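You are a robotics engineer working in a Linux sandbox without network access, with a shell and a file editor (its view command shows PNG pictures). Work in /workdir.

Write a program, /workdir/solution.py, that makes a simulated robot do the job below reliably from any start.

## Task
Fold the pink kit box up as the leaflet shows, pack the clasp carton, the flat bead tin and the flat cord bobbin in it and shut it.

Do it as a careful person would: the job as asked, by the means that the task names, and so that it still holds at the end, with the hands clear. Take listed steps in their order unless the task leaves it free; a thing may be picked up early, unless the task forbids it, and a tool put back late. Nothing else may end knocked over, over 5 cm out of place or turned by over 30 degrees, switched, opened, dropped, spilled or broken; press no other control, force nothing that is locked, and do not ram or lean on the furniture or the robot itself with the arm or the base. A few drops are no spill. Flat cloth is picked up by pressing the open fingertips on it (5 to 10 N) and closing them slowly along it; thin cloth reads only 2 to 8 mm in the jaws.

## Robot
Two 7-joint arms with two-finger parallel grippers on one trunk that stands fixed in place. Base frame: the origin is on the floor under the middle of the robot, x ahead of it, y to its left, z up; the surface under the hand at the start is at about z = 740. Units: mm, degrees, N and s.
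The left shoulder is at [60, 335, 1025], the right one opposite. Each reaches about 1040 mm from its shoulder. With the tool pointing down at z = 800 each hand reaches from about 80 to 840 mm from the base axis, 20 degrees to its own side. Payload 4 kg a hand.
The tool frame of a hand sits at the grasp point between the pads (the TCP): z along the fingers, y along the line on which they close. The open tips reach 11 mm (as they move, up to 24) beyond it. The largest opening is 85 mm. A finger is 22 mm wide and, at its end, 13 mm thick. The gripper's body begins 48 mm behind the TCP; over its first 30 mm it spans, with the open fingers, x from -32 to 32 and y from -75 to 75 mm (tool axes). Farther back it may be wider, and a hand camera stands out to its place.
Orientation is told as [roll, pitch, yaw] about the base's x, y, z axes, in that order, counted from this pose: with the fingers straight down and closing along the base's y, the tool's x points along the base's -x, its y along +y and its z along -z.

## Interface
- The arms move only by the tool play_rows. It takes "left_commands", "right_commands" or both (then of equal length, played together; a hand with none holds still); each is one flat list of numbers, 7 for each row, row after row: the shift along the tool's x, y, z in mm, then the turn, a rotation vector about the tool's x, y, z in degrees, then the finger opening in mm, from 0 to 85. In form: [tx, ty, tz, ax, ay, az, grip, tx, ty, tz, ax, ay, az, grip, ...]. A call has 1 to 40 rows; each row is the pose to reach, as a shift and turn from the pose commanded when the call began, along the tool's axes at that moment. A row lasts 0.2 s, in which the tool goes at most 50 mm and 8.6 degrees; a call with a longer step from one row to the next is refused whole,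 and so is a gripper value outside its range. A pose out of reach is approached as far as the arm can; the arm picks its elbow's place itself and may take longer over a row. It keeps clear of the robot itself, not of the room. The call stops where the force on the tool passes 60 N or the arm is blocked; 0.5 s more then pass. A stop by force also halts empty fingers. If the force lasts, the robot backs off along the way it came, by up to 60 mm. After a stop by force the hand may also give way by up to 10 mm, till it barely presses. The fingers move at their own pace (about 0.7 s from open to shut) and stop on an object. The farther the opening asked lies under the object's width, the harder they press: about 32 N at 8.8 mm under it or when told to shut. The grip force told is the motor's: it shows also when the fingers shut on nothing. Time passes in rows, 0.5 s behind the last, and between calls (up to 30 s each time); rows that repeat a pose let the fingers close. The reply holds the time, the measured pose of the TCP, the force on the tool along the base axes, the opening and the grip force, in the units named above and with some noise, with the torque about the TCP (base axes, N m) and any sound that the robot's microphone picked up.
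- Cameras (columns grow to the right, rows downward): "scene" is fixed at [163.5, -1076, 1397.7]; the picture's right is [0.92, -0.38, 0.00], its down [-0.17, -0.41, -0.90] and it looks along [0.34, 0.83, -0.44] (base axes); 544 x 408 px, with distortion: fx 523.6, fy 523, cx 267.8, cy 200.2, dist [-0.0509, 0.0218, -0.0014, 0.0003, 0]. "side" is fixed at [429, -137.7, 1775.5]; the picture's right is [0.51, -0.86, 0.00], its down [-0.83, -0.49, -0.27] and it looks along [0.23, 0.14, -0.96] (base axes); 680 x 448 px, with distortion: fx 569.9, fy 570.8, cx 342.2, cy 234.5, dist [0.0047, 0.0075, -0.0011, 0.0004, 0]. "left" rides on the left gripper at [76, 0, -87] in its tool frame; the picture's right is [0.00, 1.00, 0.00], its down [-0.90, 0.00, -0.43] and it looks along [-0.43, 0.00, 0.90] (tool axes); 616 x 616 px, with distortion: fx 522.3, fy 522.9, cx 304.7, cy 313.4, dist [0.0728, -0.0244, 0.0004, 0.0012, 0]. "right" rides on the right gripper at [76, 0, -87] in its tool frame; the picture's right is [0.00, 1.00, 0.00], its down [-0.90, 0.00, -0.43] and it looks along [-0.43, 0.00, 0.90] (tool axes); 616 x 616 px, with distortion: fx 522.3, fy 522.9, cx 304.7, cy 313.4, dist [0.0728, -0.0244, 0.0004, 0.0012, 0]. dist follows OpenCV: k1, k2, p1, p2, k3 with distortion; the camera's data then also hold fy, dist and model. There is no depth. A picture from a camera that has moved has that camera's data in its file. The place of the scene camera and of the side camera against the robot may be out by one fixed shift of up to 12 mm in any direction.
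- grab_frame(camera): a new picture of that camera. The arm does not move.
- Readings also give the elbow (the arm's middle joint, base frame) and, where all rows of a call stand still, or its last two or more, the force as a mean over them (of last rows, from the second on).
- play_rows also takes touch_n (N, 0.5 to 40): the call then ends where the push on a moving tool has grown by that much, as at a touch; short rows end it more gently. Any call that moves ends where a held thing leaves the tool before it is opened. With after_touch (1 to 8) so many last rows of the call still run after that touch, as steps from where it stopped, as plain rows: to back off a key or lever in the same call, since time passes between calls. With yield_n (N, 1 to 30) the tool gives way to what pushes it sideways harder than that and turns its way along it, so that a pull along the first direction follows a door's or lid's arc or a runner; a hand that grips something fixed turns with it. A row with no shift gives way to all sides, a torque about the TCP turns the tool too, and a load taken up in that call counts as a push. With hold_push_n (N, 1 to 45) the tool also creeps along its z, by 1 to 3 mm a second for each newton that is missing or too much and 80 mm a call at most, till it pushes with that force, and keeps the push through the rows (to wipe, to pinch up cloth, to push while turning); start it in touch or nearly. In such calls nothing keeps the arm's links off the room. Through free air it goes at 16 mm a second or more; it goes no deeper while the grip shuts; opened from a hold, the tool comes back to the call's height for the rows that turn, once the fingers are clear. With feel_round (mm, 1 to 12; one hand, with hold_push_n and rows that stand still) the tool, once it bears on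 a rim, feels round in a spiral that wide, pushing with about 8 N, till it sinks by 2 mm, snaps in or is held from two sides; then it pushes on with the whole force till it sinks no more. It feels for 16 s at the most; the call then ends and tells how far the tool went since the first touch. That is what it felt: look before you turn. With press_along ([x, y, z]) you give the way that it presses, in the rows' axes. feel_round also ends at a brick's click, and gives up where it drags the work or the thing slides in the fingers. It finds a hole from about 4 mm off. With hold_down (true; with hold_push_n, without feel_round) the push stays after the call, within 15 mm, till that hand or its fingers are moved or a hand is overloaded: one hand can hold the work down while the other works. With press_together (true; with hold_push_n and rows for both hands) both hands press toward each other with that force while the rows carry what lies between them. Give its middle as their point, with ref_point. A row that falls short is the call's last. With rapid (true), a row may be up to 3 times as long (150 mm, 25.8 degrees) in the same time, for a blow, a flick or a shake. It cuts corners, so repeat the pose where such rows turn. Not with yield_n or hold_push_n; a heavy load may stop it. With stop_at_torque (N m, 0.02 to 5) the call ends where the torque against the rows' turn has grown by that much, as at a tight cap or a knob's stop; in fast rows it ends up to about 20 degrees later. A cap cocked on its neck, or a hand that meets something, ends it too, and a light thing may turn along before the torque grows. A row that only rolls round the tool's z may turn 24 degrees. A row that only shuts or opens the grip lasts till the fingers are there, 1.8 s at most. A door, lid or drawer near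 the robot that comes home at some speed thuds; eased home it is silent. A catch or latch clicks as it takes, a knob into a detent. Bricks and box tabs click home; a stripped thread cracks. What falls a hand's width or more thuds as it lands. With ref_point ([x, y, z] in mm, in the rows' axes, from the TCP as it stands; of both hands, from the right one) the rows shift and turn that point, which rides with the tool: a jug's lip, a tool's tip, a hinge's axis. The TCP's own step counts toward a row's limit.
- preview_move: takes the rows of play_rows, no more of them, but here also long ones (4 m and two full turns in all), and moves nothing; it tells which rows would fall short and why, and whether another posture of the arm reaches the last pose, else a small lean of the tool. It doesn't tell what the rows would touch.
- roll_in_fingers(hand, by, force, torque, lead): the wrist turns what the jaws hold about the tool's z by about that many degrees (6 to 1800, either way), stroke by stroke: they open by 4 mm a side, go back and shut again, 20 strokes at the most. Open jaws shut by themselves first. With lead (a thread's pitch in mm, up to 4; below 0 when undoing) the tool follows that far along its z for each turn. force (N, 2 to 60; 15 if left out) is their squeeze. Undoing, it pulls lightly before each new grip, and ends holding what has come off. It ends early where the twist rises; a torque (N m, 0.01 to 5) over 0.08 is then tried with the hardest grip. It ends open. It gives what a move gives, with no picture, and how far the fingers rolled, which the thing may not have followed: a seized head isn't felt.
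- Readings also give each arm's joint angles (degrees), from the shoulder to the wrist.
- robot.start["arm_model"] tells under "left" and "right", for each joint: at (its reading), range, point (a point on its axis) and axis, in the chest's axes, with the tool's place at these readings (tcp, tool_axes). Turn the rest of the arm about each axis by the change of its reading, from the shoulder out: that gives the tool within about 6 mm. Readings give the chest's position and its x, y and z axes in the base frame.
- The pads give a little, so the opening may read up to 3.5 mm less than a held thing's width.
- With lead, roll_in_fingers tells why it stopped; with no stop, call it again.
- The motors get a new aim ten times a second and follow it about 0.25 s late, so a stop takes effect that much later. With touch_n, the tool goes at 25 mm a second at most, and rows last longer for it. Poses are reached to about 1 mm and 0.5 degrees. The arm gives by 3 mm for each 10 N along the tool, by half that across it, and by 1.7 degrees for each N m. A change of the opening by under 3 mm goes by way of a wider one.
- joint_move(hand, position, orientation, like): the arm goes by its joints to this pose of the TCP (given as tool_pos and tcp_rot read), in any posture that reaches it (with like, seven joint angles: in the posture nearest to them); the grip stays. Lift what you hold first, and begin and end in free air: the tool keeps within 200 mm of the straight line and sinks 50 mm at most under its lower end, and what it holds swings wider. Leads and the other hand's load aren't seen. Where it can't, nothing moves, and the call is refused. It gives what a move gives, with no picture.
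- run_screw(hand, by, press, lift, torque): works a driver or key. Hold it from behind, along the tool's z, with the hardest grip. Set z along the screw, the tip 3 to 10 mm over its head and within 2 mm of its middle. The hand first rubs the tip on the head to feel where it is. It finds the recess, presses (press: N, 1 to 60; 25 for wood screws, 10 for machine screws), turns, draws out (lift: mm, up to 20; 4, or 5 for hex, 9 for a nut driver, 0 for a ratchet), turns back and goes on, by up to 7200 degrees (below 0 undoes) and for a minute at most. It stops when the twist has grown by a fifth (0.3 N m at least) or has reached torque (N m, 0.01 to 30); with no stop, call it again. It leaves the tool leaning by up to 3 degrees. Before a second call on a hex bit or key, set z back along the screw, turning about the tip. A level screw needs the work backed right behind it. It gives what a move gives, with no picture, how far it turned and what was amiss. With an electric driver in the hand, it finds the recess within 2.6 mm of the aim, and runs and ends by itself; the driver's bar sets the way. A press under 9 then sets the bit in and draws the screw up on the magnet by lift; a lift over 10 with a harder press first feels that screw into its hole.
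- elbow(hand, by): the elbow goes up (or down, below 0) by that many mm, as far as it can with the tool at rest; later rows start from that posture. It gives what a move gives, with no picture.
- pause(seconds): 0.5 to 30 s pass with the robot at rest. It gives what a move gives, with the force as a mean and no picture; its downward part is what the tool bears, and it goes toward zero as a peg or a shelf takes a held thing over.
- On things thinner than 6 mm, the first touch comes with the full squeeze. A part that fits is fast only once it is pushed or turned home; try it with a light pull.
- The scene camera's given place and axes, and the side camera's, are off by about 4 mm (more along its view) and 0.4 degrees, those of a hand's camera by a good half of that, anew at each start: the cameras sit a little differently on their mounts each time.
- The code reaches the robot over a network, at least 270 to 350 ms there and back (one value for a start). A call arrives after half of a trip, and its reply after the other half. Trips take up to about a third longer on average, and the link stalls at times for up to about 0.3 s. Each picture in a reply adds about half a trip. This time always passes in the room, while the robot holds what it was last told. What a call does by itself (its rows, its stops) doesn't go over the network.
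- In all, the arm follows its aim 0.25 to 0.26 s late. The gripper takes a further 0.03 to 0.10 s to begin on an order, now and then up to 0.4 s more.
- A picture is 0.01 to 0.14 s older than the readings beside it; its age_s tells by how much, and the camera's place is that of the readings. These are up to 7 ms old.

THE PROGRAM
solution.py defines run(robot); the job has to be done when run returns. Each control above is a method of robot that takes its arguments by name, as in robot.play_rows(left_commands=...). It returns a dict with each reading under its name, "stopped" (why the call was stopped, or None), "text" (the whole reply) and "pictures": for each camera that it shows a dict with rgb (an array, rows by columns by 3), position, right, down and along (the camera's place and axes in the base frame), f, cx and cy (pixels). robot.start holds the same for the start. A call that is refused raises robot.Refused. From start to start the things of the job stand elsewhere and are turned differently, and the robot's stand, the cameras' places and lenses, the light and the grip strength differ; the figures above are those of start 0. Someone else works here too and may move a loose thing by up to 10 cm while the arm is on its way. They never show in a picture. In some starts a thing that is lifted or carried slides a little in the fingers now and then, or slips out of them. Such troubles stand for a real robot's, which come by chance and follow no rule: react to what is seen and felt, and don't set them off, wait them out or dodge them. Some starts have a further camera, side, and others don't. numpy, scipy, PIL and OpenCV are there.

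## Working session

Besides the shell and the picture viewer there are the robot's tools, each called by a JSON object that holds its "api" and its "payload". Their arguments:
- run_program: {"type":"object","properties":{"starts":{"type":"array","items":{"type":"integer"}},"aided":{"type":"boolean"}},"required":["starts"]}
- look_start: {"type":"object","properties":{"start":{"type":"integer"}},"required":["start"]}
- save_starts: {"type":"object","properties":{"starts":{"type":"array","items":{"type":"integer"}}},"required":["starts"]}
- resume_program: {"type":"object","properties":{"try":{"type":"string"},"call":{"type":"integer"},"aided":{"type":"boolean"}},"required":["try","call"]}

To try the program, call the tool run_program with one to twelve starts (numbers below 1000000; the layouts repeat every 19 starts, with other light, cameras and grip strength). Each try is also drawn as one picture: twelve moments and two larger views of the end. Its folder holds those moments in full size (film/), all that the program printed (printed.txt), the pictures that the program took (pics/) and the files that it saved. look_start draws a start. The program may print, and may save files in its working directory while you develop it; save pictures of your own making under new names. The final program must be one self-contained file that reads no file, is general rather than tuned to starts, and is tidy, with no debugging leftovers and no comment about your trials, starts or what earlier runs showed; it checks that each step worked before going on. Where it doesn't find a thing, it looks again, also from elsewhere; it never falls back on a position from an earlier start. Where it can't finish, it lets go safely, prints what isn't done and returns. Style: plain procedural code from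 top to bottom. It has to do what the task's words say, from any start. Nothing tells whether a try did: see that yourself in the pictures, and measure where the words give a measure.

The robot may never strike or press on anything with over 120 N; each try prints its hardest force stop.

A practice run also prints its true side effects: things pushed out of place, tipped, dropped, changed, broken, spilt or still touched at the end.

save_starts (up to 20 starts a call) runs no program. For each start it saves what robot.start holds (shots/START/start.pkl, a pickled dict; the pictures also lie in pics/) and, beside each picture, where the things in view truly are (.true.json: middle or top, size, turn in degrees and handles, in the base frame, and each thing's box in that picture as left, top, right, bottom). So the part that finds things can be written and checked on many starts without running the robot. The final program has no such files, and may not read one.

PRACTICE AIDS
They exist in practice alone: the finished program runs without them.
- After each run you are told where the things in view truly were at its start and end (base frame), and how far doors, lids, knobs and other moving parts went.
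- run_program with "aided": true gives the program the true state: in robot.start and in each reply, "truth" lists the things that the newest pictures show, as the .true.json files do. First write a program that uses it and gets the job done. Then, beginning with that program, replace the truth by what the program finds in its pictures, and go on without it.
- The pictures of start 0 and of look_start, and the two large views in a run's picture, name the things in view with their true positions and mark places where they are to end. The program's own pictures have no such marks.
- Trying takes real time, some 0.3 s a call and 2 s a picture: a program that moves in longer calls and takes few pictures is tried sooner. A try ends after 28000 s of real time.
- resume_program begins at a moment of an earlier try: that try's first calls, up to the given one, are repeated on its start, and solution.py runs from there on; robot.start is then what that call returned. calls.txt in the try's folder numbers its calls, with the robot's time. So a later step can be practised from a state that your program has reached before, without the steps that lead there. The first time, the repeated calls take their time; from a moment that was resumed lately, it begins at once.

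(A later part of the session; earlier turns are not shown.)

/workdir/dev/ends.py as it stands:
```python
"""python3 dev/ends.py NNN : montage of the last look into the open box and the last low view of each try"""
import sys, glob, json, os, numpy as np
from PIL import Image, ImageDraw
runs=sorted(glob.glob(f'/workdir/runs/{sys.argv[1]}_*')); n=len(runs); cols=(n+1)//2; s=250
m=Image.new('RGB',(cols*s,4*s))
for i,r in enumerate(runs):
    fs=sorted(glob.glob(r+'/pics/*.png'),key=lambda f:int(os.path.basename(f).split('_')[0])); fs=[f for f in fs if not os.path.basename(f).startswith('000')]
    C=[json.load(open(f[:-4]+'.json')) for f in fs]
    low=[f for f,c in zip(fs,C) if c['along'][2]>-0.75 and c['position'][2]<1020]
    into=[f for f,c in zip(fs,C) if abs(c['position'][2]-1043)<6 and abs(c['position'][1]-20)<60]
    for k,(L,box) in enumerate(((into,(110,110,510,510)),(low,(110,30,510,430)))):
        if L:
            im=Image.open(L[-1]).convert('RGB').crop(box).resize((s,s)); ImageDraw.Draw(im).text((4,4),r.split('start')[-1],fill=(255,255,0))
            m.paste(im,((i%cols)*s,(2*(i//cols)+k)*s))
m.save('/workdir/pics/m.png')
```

View /workdir/pics/m.png

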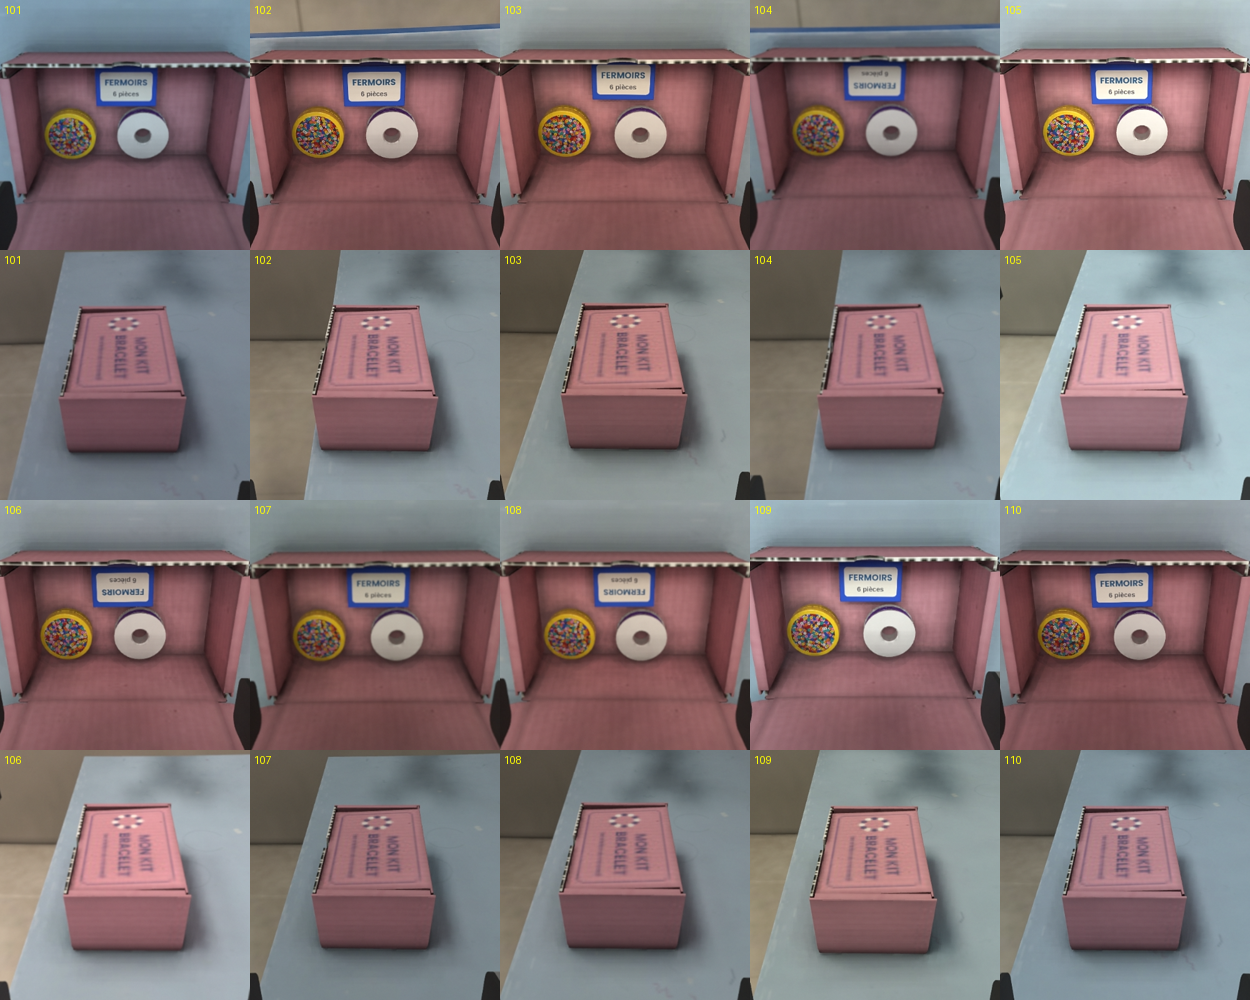

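{"api": "run_program", "payload": {"starts": [111,112,113,114,115,116,117,118,119]}}

```text
start 111: the program ran to its end; ended at 1260 s after 458 calls; force stops 0; side effects: none; picture: runs/053_start111/film.png
truly, at the start (base frame, mm): pink kit box middle [500.0, -37.0, 741.0], turned -99.0 degrees; clasp carton middle [594.0, -298.0, 748.0], turned 12.0 degrees; pink kit box inside top [504.0, -38.0, 743.0], turned -99.0 degrees; flat bead tin middle [768.0, -211.0, 748.0], turned 147.0 degrees; flat cord bobbin middle [697.0, 232.0, 748.0], turned -42.0 degrees; pink kit box left inner wall middle [531.0, 163.0, 741.0], turned to 0.0 degrees (shut 90.0, open 0.0); pink kit box left wall top middle [525.0, 127.0, 741.0], turned to 0.0 degrees (shut 90.0, open 0.0); pink kit box right inner wall middle [469.0, -238.0, 741.0], turned to 0.0 degrees (shut 90.0, open 0.0); pink kit box left outer wall middle [519.0, 89.0, 741.0], turned to -0.0 degrees (shut 90.0, open 0.0); pink kit box right wall top middle [475.0, -201.0, 741.0], turned to 0.0 degrees (shut 90.0, open 0.0); pink kit box left front ear middle [431.0, 88.0, 741.0], turned to -0.0 degrees (shut 90.0, open 0.0); pink kit box right outer wall middle [480.0, -164.0, 741.0], turned to -0.0 degrees (shut 90.0, open 0.0); pink kit box left back ear middle [603.0, 62.0, 741.0], turned to 0.0 degrees (shut 90.0, open 0.0); pink kit box right back ear middle [569.0, -163.0, 741.0], turned to 0.0 degrees (shut 90.0, open 0.0); pink kit box right front ear middle [397.0, -137.0, 741.0], turned to -0.0 degrees (shut 90.0, open 0.0); pink kit box right lid wing middle [657.0, -170.0, 741.0], turned to 0.0 degrees (shut 90.0, open 0.0)
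truly, at the end (base frame, mm): pink kit box middle [459.0, 26.0, 741.0], turned -91.0 degrees; clasp carton middle [432.0, 27.0, 751.0], turned 89.0 degrees; pink kit box inside top [463.0, 26.0, 743.0], turned -91.0 degrees; flat bead tin middle [483.0, -31.0, 751.0], turned 142.0 degrees; flat cord bobbin middle [485.0, 43.0, 751.0], turned -46.0 degrees; pink kit box left wall top middle [461.0, 116.0, 811.0], turned to 87.0 degrees (shut 90.0, open 0.0); pink kit box right wall top middle [457.0, -64.0, 811.0], turned to 86.1 degrees (shut 90.0, open 0.0); pink kit box left outer wall middle [461.0, 120.0, 776.0], turned to 89.6 degrees (shut 90.0, open 0.0); pink kit box left lid wing middle [463.0, 108.0, 783.0], turned to 90.9 degrees (shut 90.0, open 0.0); pink kit box right outer wall middle [456.0, -67.0, 776.0], turned to 89.6 degrees (shut 90.0, open 0.0); pink kit box left front ear middle [431.0, 117.0, 775.0], turned to 89.5 degrees (shut 90.0, open 0.0); pink kit box right lid wing middle [459.0, -56.0, 783.0], turned to 89.2 degrees (shut 90.0, open 0.0); pink kit box left inner wall middle [461.0, 113.0, 777.0], turned to 92.4 degrees (shut 90.0, open 0.0); pink kit box right front ear middle [426.0, -63.0, 775.0], turned to 89.5 degrees (shut 90.0, open 0.0); pink kit box right inner wall middle [457.0, -60.0, 777.0], turned to 93.3 degrees (shut 90.0, open 0.0); pink kit box left back ear middle [491.0, 116.0, 774.0], turned to 89.5 degrees (shut 90.0, open 0.0)
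truly, parts that move: pink kit box left inner wall turns from 90 (shut) to 0 (open) degrees: 0 at the start, -0.2 to 109.6 on the way, 92.4 at the end; pink kit box left wall top turns from 90 (shut) to 0 (open) degrees: 0 at the start, -1 to 91 on the way, 87 at the end; pink kit box right inner wall turns from 90 (shut) to 0 (open) degrees: 0 at the start, 0 to 109.7 on the way, 93.3 at the end; pink kit box left outer wall turns from 90 (shut) to 0 (open) degrees: -0 at the start, -0.8 to 91 on the way, 89.6 at the end; pink kit box right wall top turns from 90 (shut) to 0 (open) degrees: 0 at the start, -1 to 91.4 on the way, 86.1 at the end; pink kit box left front ear turns from 90 (shut) to 0 (open) degrees: -0 at the start, -35.9 to 161.6 on the way, 89.5 at the end; pink kit box right outer wall turns from 90 (shut) to 0 (open) degrees: -0 at the start, -0.9 to 91 on the way, 89.6 at the end; pink kit box left back ear turns from 90 (shut) to 0 (open) degrees: 0 at the start, -24.9 to 160.9 on the way, 89.5 at the end
Done: the box is folded, packed and shut.

start 112: the program ran to its end; ended at 1258 s after 474 calls; force stops 0; side effects: none; picture: runs/053_start112/film.png
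truly, at the start (base frame, mm): pink kit box middle [427.0, 38.0, 741.0], turned -53.0 degrees; clasp carton middle [690.0, -198.0, 748.0], turned -89.0 degrees; pink kit box inside top [431.0, 41.0, 743.0], turned -53.0 degrees; flat bead tin middle [506.0, -265.0, 748.0], turned -148.0 degrees; flat cord bobbin middle [565.0, 328.0, 748.0], turned -174.0 degrees; pink kit box left lid wing middle [504.0, 229.0, 741.0], turned to 0.0 degrees (shut 90.0, open 0.0); pink kit box left back ear middle [429.0, 182.0, 741.0], turned to 0.0 degrees (shut 90.0, open 0.0); pink kit box lid middle [568.0, 143.0, 741.0], turned to -0.0 degrees (shut 90.0, open 0.0); pink kit box back wall middle [499.0, 91.0, 741.0], turned to -0.0 degrees (shut 90.0, open 0.0); pink kit box right inner wall middle [549.0, -124.0, 741.0], turned to 0.0 degrees (shut 90.0, open 0.0); pink kit box tuck flap middle [635.0, 193.0, 741.0], turned to -0.0 degrees (shut 90.0, open 0.0); pink kit box right wall top middle [526.0, -95.0, 741.0], turned to 0.0 degrees (shut 90.0, open 0.0); pink kit box right outer wall middle [504.0, -64.0, 741.0], turned to -0.0 degrees (shut 90.0, open 0.0); pink kit box right front ear middle [426.0, -105.0, 741.0], turned to -0.0 degrees (shut 90.0, open 0.0); pink kit box left outer wall middle [351.0, 141.0, 741.0], turned to -0.0 degrees (shut 90.0, open 0.0); pink kit box left wall top middle [328.0, 172.0, 741.0], turned to 0.0 degrees (shut 90.0, open 0.0)
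truly, at the end (base frame, mm): pink kit box middle [451.0, 28.0, 741.0], turned -93.0 degrees; clasp carton middle [421.0, 30.0, 751.0], turned 87.0 degrees; pink kit box inside top [455.0, 28.0, 743.0], turned -93.0 degrees; flat bead tin middle [473.0, -29.0, 751.0], turned -146.0 degrees; pink kit box right wall top middle [446.0, -62.0, 811.0], turned to 87.0 degrees (shut 90.0, open 0.0); pink kit box left wall top middle [456.0, 118.0, 811.0], turned to 87.9 degrees (shut 90.0, open 0.0); pink kit box right outer wall middle [445.0, -65.0, 776.0], turned to 89.6 degrees (shut 90.0, open 0.0); pink kit box right lid wing middle [448.0, -54.0, 783.0], turned to 90.3 degrees (shut 90.0, open 0.0); pink kit box left outer wall middle [456.0, 121.0, 776.0], turned to 89.6 degrees (shut 90.0, open 0.0); pink kit box right front ear middle [415.0, -60.0, 775.0], turned to 89.6 degrees (shut 90.0, open 0.0); pink kit box left lid wing middle [457.0, 109.0, 783.0], turned to 90.9 degrees (shut 90.0, open 0.0); pink kit box right inner wall middle [446.0, -58.0, 777.0], turned to 92.4 degrees (shut 90.0, open 0.0); pink kit box left front ear middle [425.0, 120.0, 775.0], turned to 89.5 degrees (shut 90.0, open 0.0); pink kit box left inner wall middle [455.0, 114.0, 777.0], turned to 91.5 degrees (shut 90.0, open 0.0); pink kit box right back ear middle [475.0, -64.0, 774.0], turned to 89.5 degrees (shut 90.0, open 0.0); pink kit box left back ear middle [485.0, 116.0, 774.0], turned to 89.5 degrees (shut 90.0, open 0.0)
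truly, parts that move: pink kit box left lid wing turns from 90 (shut) to 0 (open) degrees: 0 at the start, 0 to 164.9 on the way, 90.9 at the end; pink kit box left back ear turns from 90 (shut) to 0 (open) degrees: 0 at the start, -25.2 to 161.6 on the way, 89.5 at the end; pink kit box lid turns from 90 (shut) to 0 (open) degrees: -0 at the start, -0 to 91.5 on the way, 91.5 at the end; pink kit box back wall turns from 90 (shut) to 0 (open) degrees: -0 at the start, -0 to 147.2 on the way, 91.1 at the end; pink kit box right inner wall turns from 90 (shut) to 0 (open) degrees: 0 at the start, 0 to 109 on the way, 92.4 at the end; pink kit box tuck flap turns from 90 (shut) to 0 (open) degrees: -0 at the start, -0 to 111.2 on the way, 88.2 at the end; pink kit box right wall top turns from 90 (shut) to 0 (open) degrees: 0 at the start, -1.1 to 93.2 on the way, 87 at the end; pink kit box right outer wall turns from 90 (shut) to 0 (open) degrees: -0 at the start, -1 to 90.8 on the way, 89.6 at the end
Done: the box is folded, packed and shut.

start 113: the program ran to its end; ended at 1243 s after 472 calls; force stops 0; side effects: none; picture: runs/053_start113/film.png
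truly, at the start (base frame, mm): pink kit box middle [464.0, -50.0, 741.0], turned -88.0 degrees; clasp carton middle [706.0, -337.0, 748.0], turned 125.0 degrees; pink kit box inside top [468.0, -49.0, 743.0], turned -88.0 degrees; flat bead tin middle [619.0, -238.0, 748.0], turned -6.0 degrees; flat cord bobbin middle [652.0, 243.0, 748.0], turned 74.0 degrees; pink kit box left back ear middle [546.0, 68.0, 741.0], turned to 0.0 degrees (shut 90.0, open 0.0); pink kit box left wall top middle [457.0, 116.0, 741.0], turned to 0.0 degrees (shut 90.0, open 0.0); pink kit box left inner wall middle [455.0, 153.0, 741.0], turned to 0.0 degrees (shut 90.0, open 0.0); pink kit box right inner wall middle [472.0, -253.0, 741.0], turned to 0.0 degrees (shut 90.0, open 0.0); pink kit box left outer wall middle [458.0, 78.0, 741.0], turned to -0.0 degrees (shut 90.0, open 0.0); pink kit box right wall top middle [471.0, -215.0, 741.0], turned to 0.0 degrees (shut 90.0, open 0.0); pink kit box right outer wall middle [469.0, -178.0, 741.0], turned to -0.0 degrees (shut 90.0, open 0.0); pink kit box left lid wing middle [634.0, 65.0, 741.0], turned to 0.0 degrees (shut 90.0, open 0.0); pink kit box right back ear middle [555.0, -160.0, 741.0], turned to 0.0 degrees (shut 90.0, open 0.0); pink kit box right front ear middle [381.0, -167.0, 741.0], turned to -0.0 degrees (shut 90.0, open 0.0); pink kit box left front ear middle [372.0, 60.0, 741.0], turned to -0.0 degrees (shut 90.0, open 0.0)
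truly, at the end (base frame, mm): pink kit box middle [476.0, 21.0, 741.0], turned -91.0 degrees; clasp carton middle [448.0, 22.0, 751.0], turned -92.0 degrees; pink kit box inside top [480.0, 21.0, 743.0], turned -91.0 degrees; flat bead tin middle [501.0, -35.0, 751.0], turned -9.0 degrees; pink kit box left wall top middle [478.0, 111.0, 811.0], turned to 85.3 degrees (shut 90.0, open 0.0); pink kit box right wall top middle [474.0, -69.0, 811.0], turned to 87.5 degrees (shut 90.0, open 0.0); pink kit box left outer wall middle [478.0, 114.0, 776.0], turned to 89.6 degrees (shut 90.0, open 0.0); pink kit box right outer wall middle [474.0, -73.0, 776.0], turned to 89.6 degrees (shut 90.0, open 0.0); pink kit box left lid wing middle [480.0, 102.0, 783.0], turned to 91.1 degrees (shut 90.0, open 0.0); pink kit box right lid wing middle [476.0, -61.0, 783.0], turned to 90.4 degrees (shut 90.0, open 0.0); pink kit box left front ear middle [448.0, 112.0, 775.0], turned to 89.5 degrees (shut 90.0, open 0.0); pink kit box right front ear middle [444.0, -68.0, 775.0], turned to 89.7 degrees (shut 90.0, open 0.0); pink kit box left inner wall middle [478.0, 107.0, 777.0], turned to 94.1 degrees (shut 90.0, open 0.0); pink kit box right inner wall middle [474.0, -65.0, 777.0], turned to 91.9 degrees (shut 90.0, open 0.0); pink kit box left back ear middle [508.0, 110.0, 774.0], turned to 89.5 degrees (shut 90.0, open 0.0); pink kit box right back ear middle [504.0, -70.0, 774.0], turned to 89.5 degrees (shut 90.0, open 0.0)
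truly, parts that move: pink kit box left back ear turns from 90 (shut) to 0 (open) degrees: 0 at the start, -24.2 to 160.9 on the way, 89.5 at the end; pink kit box left wall top turns from 90 (shut) to 0 (open) degrees: 0 at the start, -1 to 90.1 on the way, 85.3 at the end; pink kit box left inner wall turns from 90 (shut) to 0 (open) degrees: 0 at the start, 0 to 109.9 on the way, 94.1 at the end; pink kit box right inner wall turns from 90 (shut) to 0 (open) degrees: 0 at the start, 0 to 109.7 on the way, 91.9 at the end; pink kit box left outer wall turns from 90 (shut) to 0 (open) degrees: -0 at the start, -1 to 91.2 on the way, 89.6 at the end; pink kit box right wall top turns from 90 (shut) to 0 (open) degrees: 0 at the start, -1.1 to 90.3 on the way, 87.5 at the end; pink kit box right outer wall turns from 90 (shut) to 0 (open) degrees: -0 at the start, -1 to 91.5 on the way, 89.6 at the end; pink kit box left lid wing turns from 90 (shut) to 0 (open) degrees: 0 at the start, 0 to 165.1 on the way, 91.1 at the end
Backing out: the thing slipped out of the fingers
Done: the box is folded, packed and shut.

start 114: the program ran to its end; ended at 1265 s after 457 calls; force stops 0; side effects: none; picture: runs/053_start114/film.png
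truly, at the start (base frame, mm): pink kit box middle [551.0, 30.0, 741.0], turned -54.0 degrees; clasp carton middle [720.0, -357.0, 748.0], turned 116.0 degrees; pink kit box inside top [554.0, 33.0, 743.0], turned -54.0 degrees; flat bead tin middle [783.0, -52.0, 748.0], turned 27.0 degrees; flat cord bobbin middle [715.0, 315.0, 748.0], turned 113.0 degrees; pink kit box left wall top middle [454.0, 165.0, 741.0], turned to 0.0 degrees (shut 90.0, open 0.0); pink kit box left back ear middle [555.0, 174.0, 741.0], turned to 0.0 degrees (shut 90.0, open 0.0); pink kit box left inner wall middle [432.0, 195.0, 741.0], turned to 0.0 degrees (shut 90.0, open 0.0); pink kit box left outer wall middle [476.0, 134.0, 741.0], turned to -0.0 degrees (shut 90.0, open 0.0); pink kit box right front ear middle [547.0, -113.0, 741.0], turned to -0.0 degrees (shut 90.0, open 0.0); pink kit box left lid wing middle [630.0, 220.0, 741.0], turned to 0.0 degrees (shut 90.0, open 0.0); pink kit box left front ear middle [414.0, 72.0, 741.0], turned to -0.0 degrees (shut 90.0, open 0.0); pink kit box right wall top middle [648.0, -104.0, 741.0], turned to 0.0 degrees (shut 90.0, open 0.0); pink kit box right inner wall middle [670.0, -134.0, 741.0], turned to 0.0 degrees (shut 90.0, open 0.0); pink kit box right outer wall middle [626.0, -74.0, 741.0], turned to -0.0 degrees (shut 90.0, open 0.0); pink kit box back wall middle [623.0, 82.0, 741.0], turned to -0.0 degrees (shut 90.0, open 0.0)
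truly, at the end (base frame, mm): pink kit box middle [460.0, 29.0, 741.0], turned -92.0 degrees; clasp carton middle [431.0, 32.0, 751.0], turned -92.0 degrees; pink kit box inside top [464.0, 29.0, 743.0], turned -92.0 degrees; flat bead tin middle [483.0, -26.0, 751.0], turned 21.0 degrees; flat cord bobbin middle [483.0, 44.0, 751.0], turned 111.0 degrees; pink kit box right wall top middle [457.0, -61.0, 811.0], turned to 85.7 degrees (shut 90.0, open 0.0); pink kit box left wall top middle [464.0, 119.0, 811.0], turned to 86.7 degrees (shut 90.0, open 0.0); pink kit box right outer wall middle [457.0, -65.0, 776.0], turned to 89.6 degrees (shut 90.0, open 0.0); pink kit box right lid wing middle [463.0, -52.0, 783.0], turned to 92.1 degrees (shut 90.0, open 0.0); pink kit box right inner wall middle [457.0, -57.0, 777.0], turned to 93.7 degrees (shut 90.0, open 0.0); pink kit box right front ear middle [428.0, -60.0, 774.0], turned to 89.5 degrees (shut 90.0, open 0.0); pink kit box left outer wall middle [464.0, 122.0, 776.0], turned to 89.6 degrees (shut 90.0, open 0.0); pink kit box left lid wing middle [469.0, 109.0, 783.0], turned to 93.5 degrees (shut 90.0, open 0.0); pink kit box right back ear middle [488.0, -62.0, 776.0], turned to 89.7 degrees (shut 90.0, open 0.0); pink kit box left front ear middle [434.0, 120.0, 774.0], turned to 89.5 degrees (shut 90.0, open 0.0); pink kit box left inner wall middle [463.0, 115.0, 777.0], turned to 92.7 degrees (shut 90.0, open 0.0)
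truly, parts that move: pink kit box left wall top turns from 90 (shut) to 0 (open) degrees: 0 at the start, -1.1 to 92.8 on the way, 86.7 at the end; pink kit box left back ear turns from 90 (shut) to 0 (open) degrees: 0 at the start, -22.9 to 161 on the way, 89.5 at the end; pink kit box left inner wall turns from 90 (shut) to 0 (open) degrees: 0 at the start, -0.1 to 109.6 on the way, 92.7 at the end; pink kit box left outer wall turns from 90 (shut) to 0 (open) degrees: -0 at the start, -1.7 to 90.9 on the way, 89.6 at the end; pink kit box right front ear turns from 90 (shut) to 0 (open) degrees: -0 at the start, -31 to 159.4 on the way, 89.5 at the end; pink kit box left lid wing turns from 90 (shut) to 0 (open) degrees: 0 at the start, -0.1 to 169 on the way, 93.5 at the end; pink kit box left front ear turns from 90 (shut) to 0 (open) degrees: -0 at the start, -31 to 163.6 on the way, 89.5 at the end; pink kit box right wall top turns from 90 (shut) to 0 (open) degrees: 0 at the start, -1.1 to 93.1 on the way, 85.7 at the end
Done: the box is folded, packed and shut.

start 115: the program ran to its end; ended at 1224 s after 457 calls; force stops 0; side effects: none; picture: runs/053_start115/film.png
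truly, at the start (base frame, mm): pink kit box middle [501.0, -43.0, 741.0], turned -77.0 degrees; clasp carton middle [748.0, -319.0, 748.0], turned -55.0 degrees; pink kit box inside top [505.0, -42.0, 743.0], turned -77.0 degrees; flat bead tin middle [666.0, -213.0, 748.0], turned -24.0 degrees; flat cord bobbin middle [580.0, 248.0, 748.0], turned -78.0 degrees; pink kit box right inner wall middle [546.0, -241.0, 741.0], turned to 0.0 degrees (shut 90.0, open 0.0); pink kit box right wall top middle [538.0, -204.0, 741.0], turned to 0.0 degrees (shut 90.0, open 0.0); pink kit box right outer wall middle [529.0, -167.0, 741.0], turned to -0.0 degrees (shut 90.0, open 0.0); pink kit box left inner wall middle [456.0, 156.0, 741.0], turned to 0.0 degrees (shut 90.0, open 0.0); pink kit box left wall top middle [464.0, 119.0, 741.0], turned to 0.0 degrees (shut 90.0, open 0.0); pink kit box right front ear middle [441.0, -173.0, 741.0], turned to -0.0 degrees (shut 90.0, open 0.0); pink kit box left outer wall middle [473.0, 82.0, 741.0], turned to -0.0 degrees (shut 90.0, open 0.0); pink kit box left front ear middle [391.0, 49.0, 741.0], turned to -0.0 degrees (shut 90.0, open 0.0); pink kit box right back ear middle [611.0, -134.0, 741.0], turned to 0.0 degrees (shut 90.0, open 0.0); pink kit box left back ear middle [561.0, 88.0, 741.0], turned to 0.0 degrees (shut 90.0, open 0.0); pink kit box front wall middle [415.0, -62.0, 741.0], turned to 0.0 degrees (shut 90.0, open 0.0)
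truly, at the end (base frame, mm): pink kit box middle [456.0, 22.0, 741.0], turned -89.0 degrees; clasp carton middle [427.0, 22.0, 751.0], turned 90.0 degrees; pink kit box inside top [460.0, 22.0, 743.0], turned -89.0 degrees; flat bead tin middle [480.0, -33.0, 751.0], turned -22.0 degrees; flat cord bobbin middle [480.0, 39.0, 751.0], turned -76.0 degrees; pink kit box right wall top middle [457.0, -68.0, 811.0], turned to 87.1 degrees (shut 90.0, open 0.0); pink kit box left wall top middle [455.0, 112.0, 811.0], turned to 85.6 degrees (shut 90.0, open 0.0); pink kit box right outer wall middle [457.0, -71.0, 776.0], turned to 89.6 degrees (shut 90.0, open 0.0); pink kit box left outer wall middle [455.0, 116.0, 776.0], turned to 89.6 degrees (shut 90.0, open 0.0); pink kit box right lid wing middle [460.0, -60.0, 783.0], turned to 90.4 degrees (shut 90.0, open 0.0); pink kit box left lid wing middle [458.0, 104.0, 783.0], turned to 90.6 degrees (shut 90.0, open 0.0); pink kit box right front ear middle [427.0, -68.0, 774.0], turned to 89.5 degrees (shut 90.0, open 0.0); pink kit box left front ear middle [425.0, 112.0, 774.0], turned to 89.5 degrees (shut 90.0, open 0.0); pink kit box right inner wall middle [457.0, -64.0, 777.0], turned to 92.3 degrees (shut 90.0, open 0.0); pink kit box left inner wall middle [455.0, 109.0, 777.0], turned to 93.8 degrees (shut 90.0, open 0.0); pink kit box right back ear middle [487.0, -68.0, 775.0], turned to 89.5 degrees (shut 90.0, open 0.0)
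truly, parts that move: pink kit box right inner wall turns from 90 (shut) to 0 (open) degrees: 0 at the start, 0 to 109.8 on the way, 92.3 at the end; pink kit box right wall top turns from 90 (shut) to 0 (open) degrees: 0 at the start, -1.1 to 89.9 on the way, 87.1 at the end; pink kit box right outer wall turns from 90 (shut) to 0 (open) degrees: -0 at the start, -1 to 91.3 on the way, 89.6 at the end; pink kit box left inner wall turns from 90 (shut) to 0 (open) degrees: 0 at the start, -0.1 to 109.1 on the way, 93.8 at the end; pink kit box left wall top turns from 90 (shut) to 0 (open) degrees: 0 at the start, -1.1 to 89.6 on the way, 85.6 at the end; pink kit box right front ear turns from 90 (shut) to 0 (open) degrees: -0 at the start, -27.9 to 163.6 on the way, 89.5 at the end; pink kit box left outer wall turns from 90 (shut) to 0 (open) degrees: -0 at the start, -1.1 to 91.3 on the way, 89.6 at the end; pink kit box left front ear turns from 90 (shut) to 0 (open) degrees: -0 at the start, -27.9 to 162.9 on the way, 89.5 at the end
Done: the box is folded, packed and shut.

start 116: the program ran to its end; ended at 1189 s after 443 calls; force stops 0; side effects: none; picture: runs/053_start116/film.png
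truly, at the start (base frame, mm): pink kit box middle [406.0, 30.0, 741.0], turned -127.0 degrees; clasp carton middle [641.0, -303.0, 748.0], turned -119.0 degrees; pink kit box inside top [409.0, 28.0, 743.0], turned -127.0 degrees; flat bead tin middle [475.0, -295.0, 748.0], turned 73.0 degrees; flat cord bobbin middle [518.0, 296.0, 748.0], turned -6.0 degrees; pink kit box right lid wing middle [480.0, -162.0, 741.0], turned to 0.0 degrees (shut 90.0, open 0.0); pink kit box tuck flap middle [612.0, -127.0, 741.0], turned to -0.0 degrees (shut 90.0, open 0.0); pink kit box left front ear middle [406.0, 173.0, 741.0], turned to -0.0 degrees (shut 90.0, open 0.0); pink kit box left outer wall middle [484.0, 132.0, 741.0], turned to -0.0 degrees (shut 90.0, open 0.0); pink kit box lid middle [546.0, -77.0, 741.0], turned to -0.0 degrees (shut 90.0, open 0.0); pink kit box left wall top middle [507.0, 162.0, 741.0], turned to 0.0 degrees (shut 90.0, open 0.0); pink kit box right back ear middle [406.0, -113.0, 741.0], turned to 0.0 degrees (shut 90.0, open 0.0); pink kit box left inner wall middle [530.0, 191.0, 741.0], turned to 0.0 degrees (shut 90.0, open 0.0); pink kit box front wall middle [336.0, 84.0, 741.0], turned to 0.0 degrees (shut 90.0, open 0.0); pink kit box left back ear middle [545.0, 68.0, 741.0], turned to 0.0 degrees (shut 90.0, open 0.0); pink kit box back wall middle [477.0, -24.0, 741.0], turned to -0.0 degrees (shut 90.0, open 0.0)
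truly, at the end (base frame, mm): pink kit box middle [432.0, 23.0, 741.0], turned -93.0 degrees; clasp carton middle [404.0, 24.0, 751.0], turned -93.0 degrees; pink kit box inside top [436.0, 23.0, 743.0], turned -93.0 degrees; flat bead tin middle [455.0, -34.0, 751.0], turned 71.0 degrees; flat cord bobbin middle [460.0, 40.0, 751.0], turned -6.0 degrees; pink kit box right wall top middle [427.0, -67.0, 811.0], turned to 88.2 degrees (shut 90.0, open 0.0); pink kit box left wall top middle [437.0, 114.0, 810.0], turned to 90.4 degrees (shut 90.0, open 0.0); pink kit box right outer wall middle [427.0, -70.0, 776.0], turned to 89.6 degrees (shut 90.0, open 0.0); pink kit box left outer wall middle [437.0, 117.0, 776.0], turned to 89.6 degrees (shut 90.0, open 0.0); pink kit box right lid wing middle [432.0, -59.0, 783.0], turned to 89.7 degrees (shut 90.0, open 0.0); pink kit box left lid wing middle [441.0, 104.0, 783.0], turned to 93.0 degrees (shut 90.0, open 0.0); pink kit box right front ear middle [398.0, -65.0, 774.0], turned to 89.5 degrees (shut 90.0, open 0.0); pink kit box right inner wall middle [427.0, -63.0, 777.0], turned to 91.2 degrees (shut 90.0, open 0.0); pink kit box left front ear middle [408.0, 115.0, 774.0], turned to 89.5 degrees (shut 90.0, open 0.0); pink kit box left inner wall middle [437.0, 110.0, 777.0], turned to 89.0 degrees (shut 90.0, open 0.0); pink kit box right back ear middle [458.0, -68.0, 775.0], turned to 89.6 degrees (shut 90.0, open 0.0)
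truly, parts that move: pink kit box right lid wing turns from 90 (shut) to 0 (open) degrees: 0 at the start, -1.4 to 165.2 on the way, 89.7 at the end; pink kit box tuck flap turns from 90 (shut) to 0 (open) degrees: -0 at the start, -0 to 100.2 on the way, 85.9 at the end; pink kit box left front ear turns from 90 (shut) to 0 (open) degrees: -0 at the start, -29.1 to 161.6 on the way, 89.5 at the end; pink kit box left outer wall turns from 90 (shut) to 0 (open) degrees: -0 at the start, -0.9 to 90.5 on the way, 89.6 at the end; pink kit box lid turns from 90 (shut) to 0 (open) degrees: -0 at the start, -0 to 93.6 on the way, 93.6 at the end; pink kit box left wall top turns from 90 (shut) to 0 (open) degrees: 0 at the start, -1.1 to 94.6 on the way, 90.4 at the end; pink kit box right back ear turns from 90 (shut) to 0 (open) degrees: 0 at the start, -25 to 161.4 on the way, 89.6 at the end; pink kit box left inner wall turns from 90 (shut) to 0 (open) degrees: 0 at the start, -0.1 to 110 on the way, 89 at the end
Done: the box is folded, packed and shut.

start 117: the program ran to its end; ended at 1187 s after 438 calls; force stops 0; side effects: none; picture: runs/053_start117/film.png
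truly, at the start (base frame, mm): pink kit box middle [418.0, -125.0, 741.0], turned -80.0 degrees; clasp carton middle [596.0, -344.0, 748.0], turned 156.0 degrees; pink kit box inside top [422.0, -125.0, 743.0], turned -80.0 degrees; flat bead tin middle [709.0, -219.0, 748.0], turned -113.0 degrees; flat cord bobbin middle [576.0, 148.0, 748.0], turned 82.0 degrees; pink kit box left lid wing middle [572.0, 11.0, 741.0], turned to 0.0 degrees (shut 90.0, open 0.0); pink kit box left back ear middle [484.0, 2.0, 741.0], turned to 0.0 degrees (shut 90.0, open 0.0); pink kit box right inner wall middle [454.0, -325.0, 741.0], turned to 0.0 degrees (shut 90.0, open 0.0); pink kit box right wall top middle [448.0, -289.0, 741.0], turned to 0.0 degrees (shut 90.0, open 0.0); pink kit box left inner wall middle [383.0, 75.0, 741.0], turned to 0.0 degrees (shut 90.0, open 0.0); pink kit box right back ear middle [524.0, -222.0, 741.0], turned to 0.0 degrees (shut 90.0, open 0.0); pink kit box right outer wall middle [441.0, -251.0, 741.0], turned to -0.0 degrees (shut 90.0, open 0.0); pink kit box left wall top middle [389.0, 38.0, 741.0], turned to 0.0 degrees (shut 90.0, open 0.0); pink kit box left outer wall middle [396.0, 1.0, 741.0], turned to -0.0 degrees (shut 90.0, open 0.0); pink kit box right lid wing middle [610.0, -200.0, 741.0], turned to 0.0 degrees (shut 90.0, open 0.0); pink kit box right front ear middle [353.0, -253.0, 741.0], turned to -0.0 degrees (shut 90.0, open 0.0)
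truly, at the end (base frame, mm): pink kit box middle [476.0, 23.0, 741.0], turned -92.0 degrees; clasp carton middle [450.0, 26.0, 751.0], turned -92.0 degrees; pink kit box inside top [480.0, 23.0, 743.0], turned -92.0 degrees; flat bead tin middle [498.0, -34.0, 751.0], turned -113.0 degrees; flat cord bobbin middle [499.0, 41.0, 751.0], turned 81.0 degrees; pink kit box left wall top middle [479.0, 113.0, 811.0], turned to 87.4 degrees (shut 90.0, open 0.0); pink kit box right wall top middle [472.0, -67.0, 811.0], turned to 88.1 degrees (shut 90.0, open 0.0); pink kit box left outer wall middle [479.0, 117.0, 776.0], turned to 89.6 degrees (shut 90.0, open 0.0); pink kit box right outer wall middle [472.0, -70.0, 776.0], turned to 89.6 degrees (shut 90.0, open 0.0); pink kit box right lid wing middle [474.0, -59.0, 783.0], turned to 89.2 degrees (shut 90.0, open 0.0); pink kit box left lid wing middle [481.0, 103.0, 783.0], turned to 93.7 degrees (shut 90.0, open 0.0); pink kit box left front ear middle [449.0, 114.0, 775.0], turned to 89.5 degrees (shut 90.0, open 0.0); pink kit box right front ear middle [442.0, -66.0, 775.0], turned to 89.8 degrees (shut 90.0, open 0.0); pink kit box left inner wall middle [479.0, 109.0, 777.0], turned to 92.0 degrees (shut 90.0, open 0.0); pink kit box right inner wall middle [472.0, -63.0, 777.0], turned to 91.3 degrees (shut 90.0, open 0.0); pink kit box left back ear middle [509.0, 112.0, 774.0], turned to 89.5 degrees (shut 90.0, open 0.0)
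truly, parts that move: pink kit box left lid wing turns from 90 (shut) to 0 (open) degrees: 0 at the start, 0 to 166.6 on the way, 93.7 at the end; pink kit box left back ear turns from 90 (shut) to 0 (open) degrees: 0 at the start, -23.6 to 160.9 on the way, 89.5 at the end; pink kit box right inner wall turns from 90 (shut) to 0 (open) degrees: 0 at the start, 0 to 109.9 on the way, 91.3 at the end; pink kit box right wall top turns from 90 (shut) to 0 (open) degrees: 0 at the start, -1.1 to 91.9 on the way, 88.1 at the end; pink kit box left inner wall turns from 90 (shut) to 0 (open) degrees: 0 at the start, 0 to 110.2 on the way, 92 at the end; pink kit box right back ear turns from 90 (shut) to 0 (open) degrees: 0 at the start, -23.6 to 164.6 on the way, 89.5 at the end; pink kit box right outer wall turns from 90 (shut) to 0 (open) degrees: -0 at the start, -0.9 to 91 on the way, 89.6 at the end; pink kit box left wall top turns from 90 (shut) to 0 (open) degrees: 0 at the start, -1 to 91.6 on the way, 87.4 at the end
Done: the box is folded, packed and shut.

start 118: the program ran to its end; ended at 1261 s after 478 calls; force stops 0; side effects: none; picture: runs/053_start118/film.png
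truly, at the start (base frame, mm): pink kit box middle [451.0, 53.0, 741.0], turned -82.0 degrees; clasp carton middle [778.0, -283.0, 748.0], turned 3.0 degrees; pink kit box inside top [455.0, 54.0, 743.0], turned -82.0 degrees; flat bead tin middle [603.0, -130.0, 748.0], turned 0.0 degrees; flat cord bobbin middle [659.0, 294.0, 748.0], turned 162.0 degrees; pink kit box right inner wall middle [480.0, -148.0, 741.0], turned to 0.0 degrees (shut 90.0, open 0.0); pink kit box left outer wall middle [434.0, 180.0, 741.0], turned to -0.0 degrees (shut 90.0, open 0.0); pink kit box right wall top middle [475.0, -111.0, 741.0], turned to 0.0 degrees (shut 90.0, open 0.0); pink kit box left wall top middle [428.0, 218.0, 741.0], turned to 0.0 degrees (shut 90.0, open 0.0); pink kit box left front ear middle [349.0, 154.0, 741.0], turned to -0.0 degrees (shut 90.0, open 0.0); pink kit box left inner wall middle [423.0, 255.0, 741.0], turned to 0.0 degrees (shut 90.0, open 0.0); pink kit box left back ear middle [522.0, 178.0, 741.0], turned to 0.0 degrees (shut 90.0, open 0.0); pink kit box right outer wall middle [469.0, -73.0, 741.0], turned to -0.0 degrees (shut 90.0, open 0.0); pink kit box front wall middle [364.0, 41.0, 741.0], turned to 0.0 degrees (shut 90.0, open 0.0); pink kit box right back ear middle [554.0, -47.0, 741.0], turned to 0.0 degrees (shut 90.0, open 0.0); pink kit box back wall middle [539.0, 66.0, 741.0], turned to -0.0 degrees (shut 90.0, open 0.0)
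truly, at the end (base frame, mm): pink kit box middle [469.0, 26.0, 741.0], turned -91.0 degrees; clasp carton middle [442.0, 27.0, 751.0], turned -91.0 degrees; pink kit box inside top [473.0, 26.0, 743.0], turned -91.0 degrees; flat bead tin middle [493.0, -29.0, 751.0], turned -2.0 degrees; flat cord bobbin middle [494.0, 44.0, 751.0], turned 163.0 degrees; pink kit box right wall top middle [468.0, -64.0, 811.0], turned to 89.4 degrees (shut 90.0, open 0.0); pink kit box left wall top middle [471.0, 116.0, 811.0], turned to 86.9 degrees (shut 90.0, open 0.0); pink kit box right outer wall middle [468.0, -68.0, 776.0], turned to 89.6 degrees (shut 90.0, open 0.0); pink kit box left outer wall middle [471.0, 119.0, 776.0], turned to 89.6 degrees (shut 90.0, open 0.0); pink kit box right lid wing middle [471.0, -55.0, 783.0], turned to 91.9 degrees (shut 90.0, open 0.0); pink kit box right front ear middle [438.0, -64.0, 775.0], turned to 89.7 degrees (shut 90.0, open 0.0); pink kit box left lid wing middle [473.0, 107.0, 783.0], turned to 91.2 degrees (shut 90.0, open 0.0); pink kit box right inner wall middle [468.0, -61.0, 777.0], turned to 90.0 degrees (shut 90.0, open 0.0); pink kit box left front ear middle [440.0, 116.0, 775.0], turned to 89.5 degrees (shut 90.0, open 0.0); pink kit box left inner wall middle [471.0, 112.0, 777.0], turned to 92.5 degrees (shut 90.0, open 0.0); pink kit box right back ear middle [498.0, -64.0, 774.0], turned to 89.9 degrees (shut 90.0, open 0.0)
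truly, parts that move: pink kit box right inner wall turns from 90 (shut) to 0 (open) degrees: 0 at the start, 0 to 109.5 on the way, 90 at the end; pink kit box left outer wall turns from 90 (shut) to 0 (open) degrees: -0 at the start, -1.1 to 90.9 on the way, 89.6 at the end; pink kit box right wall top turns from 90 (shut) to 0 (open) degrees: 0 at the start, -1.1 to 91.4 on the way, 89.4 at the end; pink kit box left wall top turns from 90 (shut) to 0 (open) degrees: 0 at the start, -1 to 91.1 on the way, 86.9 at the end; pink kit box left front ear turns from 90 (shut) to 0 (open) degrees: -0 at the start, -27.9 to 160.8 on the way, 89.5 at the end; pink kit box left inner wall turns from 90 (shut) to 0 (open) degrees: 0 at the start, 0 to 109.7 on the way, 92.5 at the end; pink kit box left back ear turns from 90 (shut) to 0 (open) degrees: 0 at the start, -22.1 to 162.8 on the way, 89.5 at the end; pink kit box right outer wall turns from 90 (shut) to 0 (open) degrees: -0 at the start, -0.9 to 91.2 on the way, 89.6 at the end
Done: the box is folded, packed and shut.

start 119: the program ran to its end; ended at 1212 s after 456 calls; force stops 0; side effects: none; picture: runs/053_start119/film.png
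truly, at the start (base frame, mm): pink kit box middle [481.0, 94.0, 741.0], turned -92.0 degrees; clasp carton middle [715.0, -235.0, 748.0], turned 102.0 degrees; pink kit box inside top [485.0, 93.0, 743.0], turned -92.0 degrees; flat bead tin middle [611.0, -175.0, 748.0], turned 90.0 degrees; flat cord bobbin middle [755.0, 236.0, 748.0], turned -169.0 degrees; pink kit box left outer wall middle [485.0, 222.0, 741.0], turned to -0.0 degrees (shut 90.0, open 0.0); pink kit box left back ear middle [571.0, 205.0, 741.0], turned to 0.0 degrees (shut 90.0, open 0.0); pink kit box left wall top middle [486.0, 259.0, 741.0], turned to 0.0 degrees (shut 90.0, open 0.0); pink kit box back wall middle [570.0, 91.0, 741.0], turned to -0.0 degrees (shut 90.0, open 0.0); pink kit box left inner wall middle [487.0, 297.0, 741.0], turned to 0.0 degrees (shut 90.0, open 0.0); pink kit box left front ear middle [397.0, 210.0, 741.0], turned to -0.0 degrees (shut 90.0, open 0.0); pink kit box front wall middle [393.0, 96.0, 741.0], turned to 0.0 degrees (shut 90.0, open 0.0); pink kit box left lid wing middle [659.0, 196.0, 741.0], turned to 0.0 degrees (shut 90.0, open 0.0); pink kit box lid middle [657.0, 89.0, 741.0], turned to -0.0 degrees (shut 90.0, open 0.0); pink kit box right inner wall middle [475.0, -109.0, 741.0], turned to 0.0 degrees (shut 90.0, open 0.0); pink kit box right wall top middle [476.0, -72.0, 741.0], turned to 0.0 degrees (shut 90.0, open 0.0)
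truly, at the end (base frame, mm): pink kit box middle [461.0, 20.0, 741.0], turned -92.0 degrees; pink kit box inside top [465.0, 20.0, 743.0], turned -92.0 degrees; flat bead tin middle [482.0, -33.0, 751.0], turned 83.0 degrees; flat cord bobbin middle [487.0, 37.0, 751.0], turned -170.0 degrees; pink kit box left wall top middle [464.0, 111.0, 811.0], turned to 84.8 degrees (shut 90.0, open 0.0); pink kit box right wall top middle [457.0, -70.0, 811.0], turned to 87.4 degrees (shut 90.0, open 0.0); pink kit box left outer wall middle [465.0, 114.0, 776.0], turned to 89.6 degrees (shut 90.0, open 0.0); pink kit box right outer wall middle [457.0, -73.0, 776.0], turned to 89.6 degrees (shut 90.0, open 0.0); pink kit box right lid wing middle [459.0, -62.0, 783.0], turned to 89.4 degrees (shut 90.0, open 0.0); pink kit box left lid wing middle [466.0, 102.0, 783.0], turned to 91.1 degrees (shut 90.0, open 0.0); pink kit box left front ear middle [434.0, 112.0, 775.0], turned to 89.5 degrees (shut 90.0, open 0.0); pink kit box right front ear middle [426.0, -68.0, 775.0], turned to 89.5 degrees (shut 90.0, open 0.0); pink kit box left inner wall middle [464.0, 107.0, 777.0], turned to 94.6 degrees (shut 90.0, open 0.0); pink kit box right inner wall middle [457.0, -66.0, 777.0], turned to 92.0 degrees (shut 90.0, open 0.0); pink kit box left back ear middle [494.0, 109.0, 774.0], turned to 89.5 degrees (shut 90.0, open 0.0); pink kit box right back ear middle [486.0, -71.0, 774.0], turned to 89.5 degrees (shut 90.0, open 0.0)
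truly, parts that move: pink kit box left outer wall turns from 90 (shut) to 0 (open) degrees: -0 at the start, -1 to 91 on the way, 89.6 at the end; pink kit box left back ear turns from 90 (shut) to 0 (open) degrees: 0 at the start, -24.3 to 161 on the way, 89.5 at the end; pink kit box left wall top turns from 90 (shut) to 0 (open) degrees: 0 at the start, -1.1 to 92.1 on the way, 84.8 at the end; pink kit box back wall turns from 90 (shut) to 0 (open) degrees: -0 at the start, -0 to 146.9 on the way, 91 at the end; pink kit box left inner wall turns from 90 (shut) to 0 (open) degrees: 0 at the start, -0.1 to 110.4 on the way, 94.6 at the end; pink kit box left front ear turns from 90 (shut) to 0 (open) degrees: -0 at the start, -28.3 to 160.8 on the way, 89.5 at the end; pink kit box front wall turns from 90 (shut) to 0 (open) degrees: 0 at the start, -0.1 to 147.4 on the way, 89.4 at the end; pink kit box left lid wing turns from 90 (shut) to 0 (open) degrees: 0 at the start, 0 to 164.6 on the way, 91.1 at the end
Done: the box is folded, packed and shut.
```

```bash
cd /workdir; python3 dev/ends.py 053; cmp solution.py dev/final_1.py && cmp solution.py runs/053_start119/solution.py && cmp solution.py runs/052_start101/solution.py && echo "same file as tested"; cat runs/05[23]_*/printed.txt | sort | uniq -c
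```

```text
same file as tested
      4 Backing out: the thing slipped out of the fingers
     19 Done: the box is folded, packed and shut.
```

View /workdir/pics/m.png

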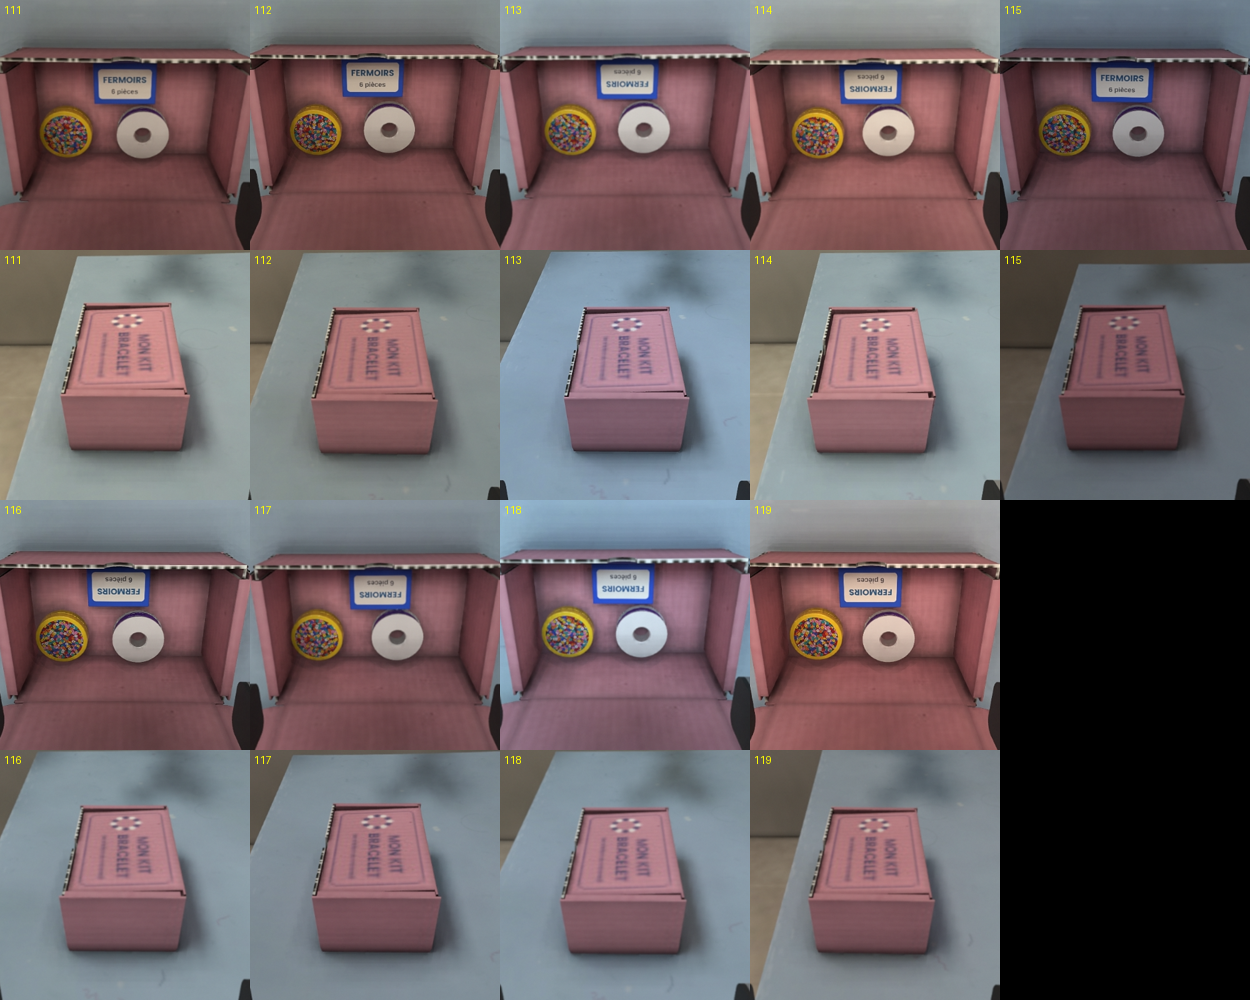

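```bash
cd /workdir && cmp solution.py dev/final_1.py && echo "identical to tested build" && python3 -m py_compile solution.py && echo "compiles" && wc -l solution.py && echo "--- file reads / truth / debug leftovers:" && grep -nE "open\(|pickle|truth|imwrite|imread|np\.(save|load)|\.save\(|DEBUG|debug" solution.py; echo "--- imports:"; grep -nE "^(import|from) " solution.py
```

```text
identical to tested build
compiles
1419 solution.py
--- file reads / truth / debug leftovers:
--- imports:
7:import re
9:import cv2
10:import numpy as np
11:from scipy.spatial.transform import Rotation
```

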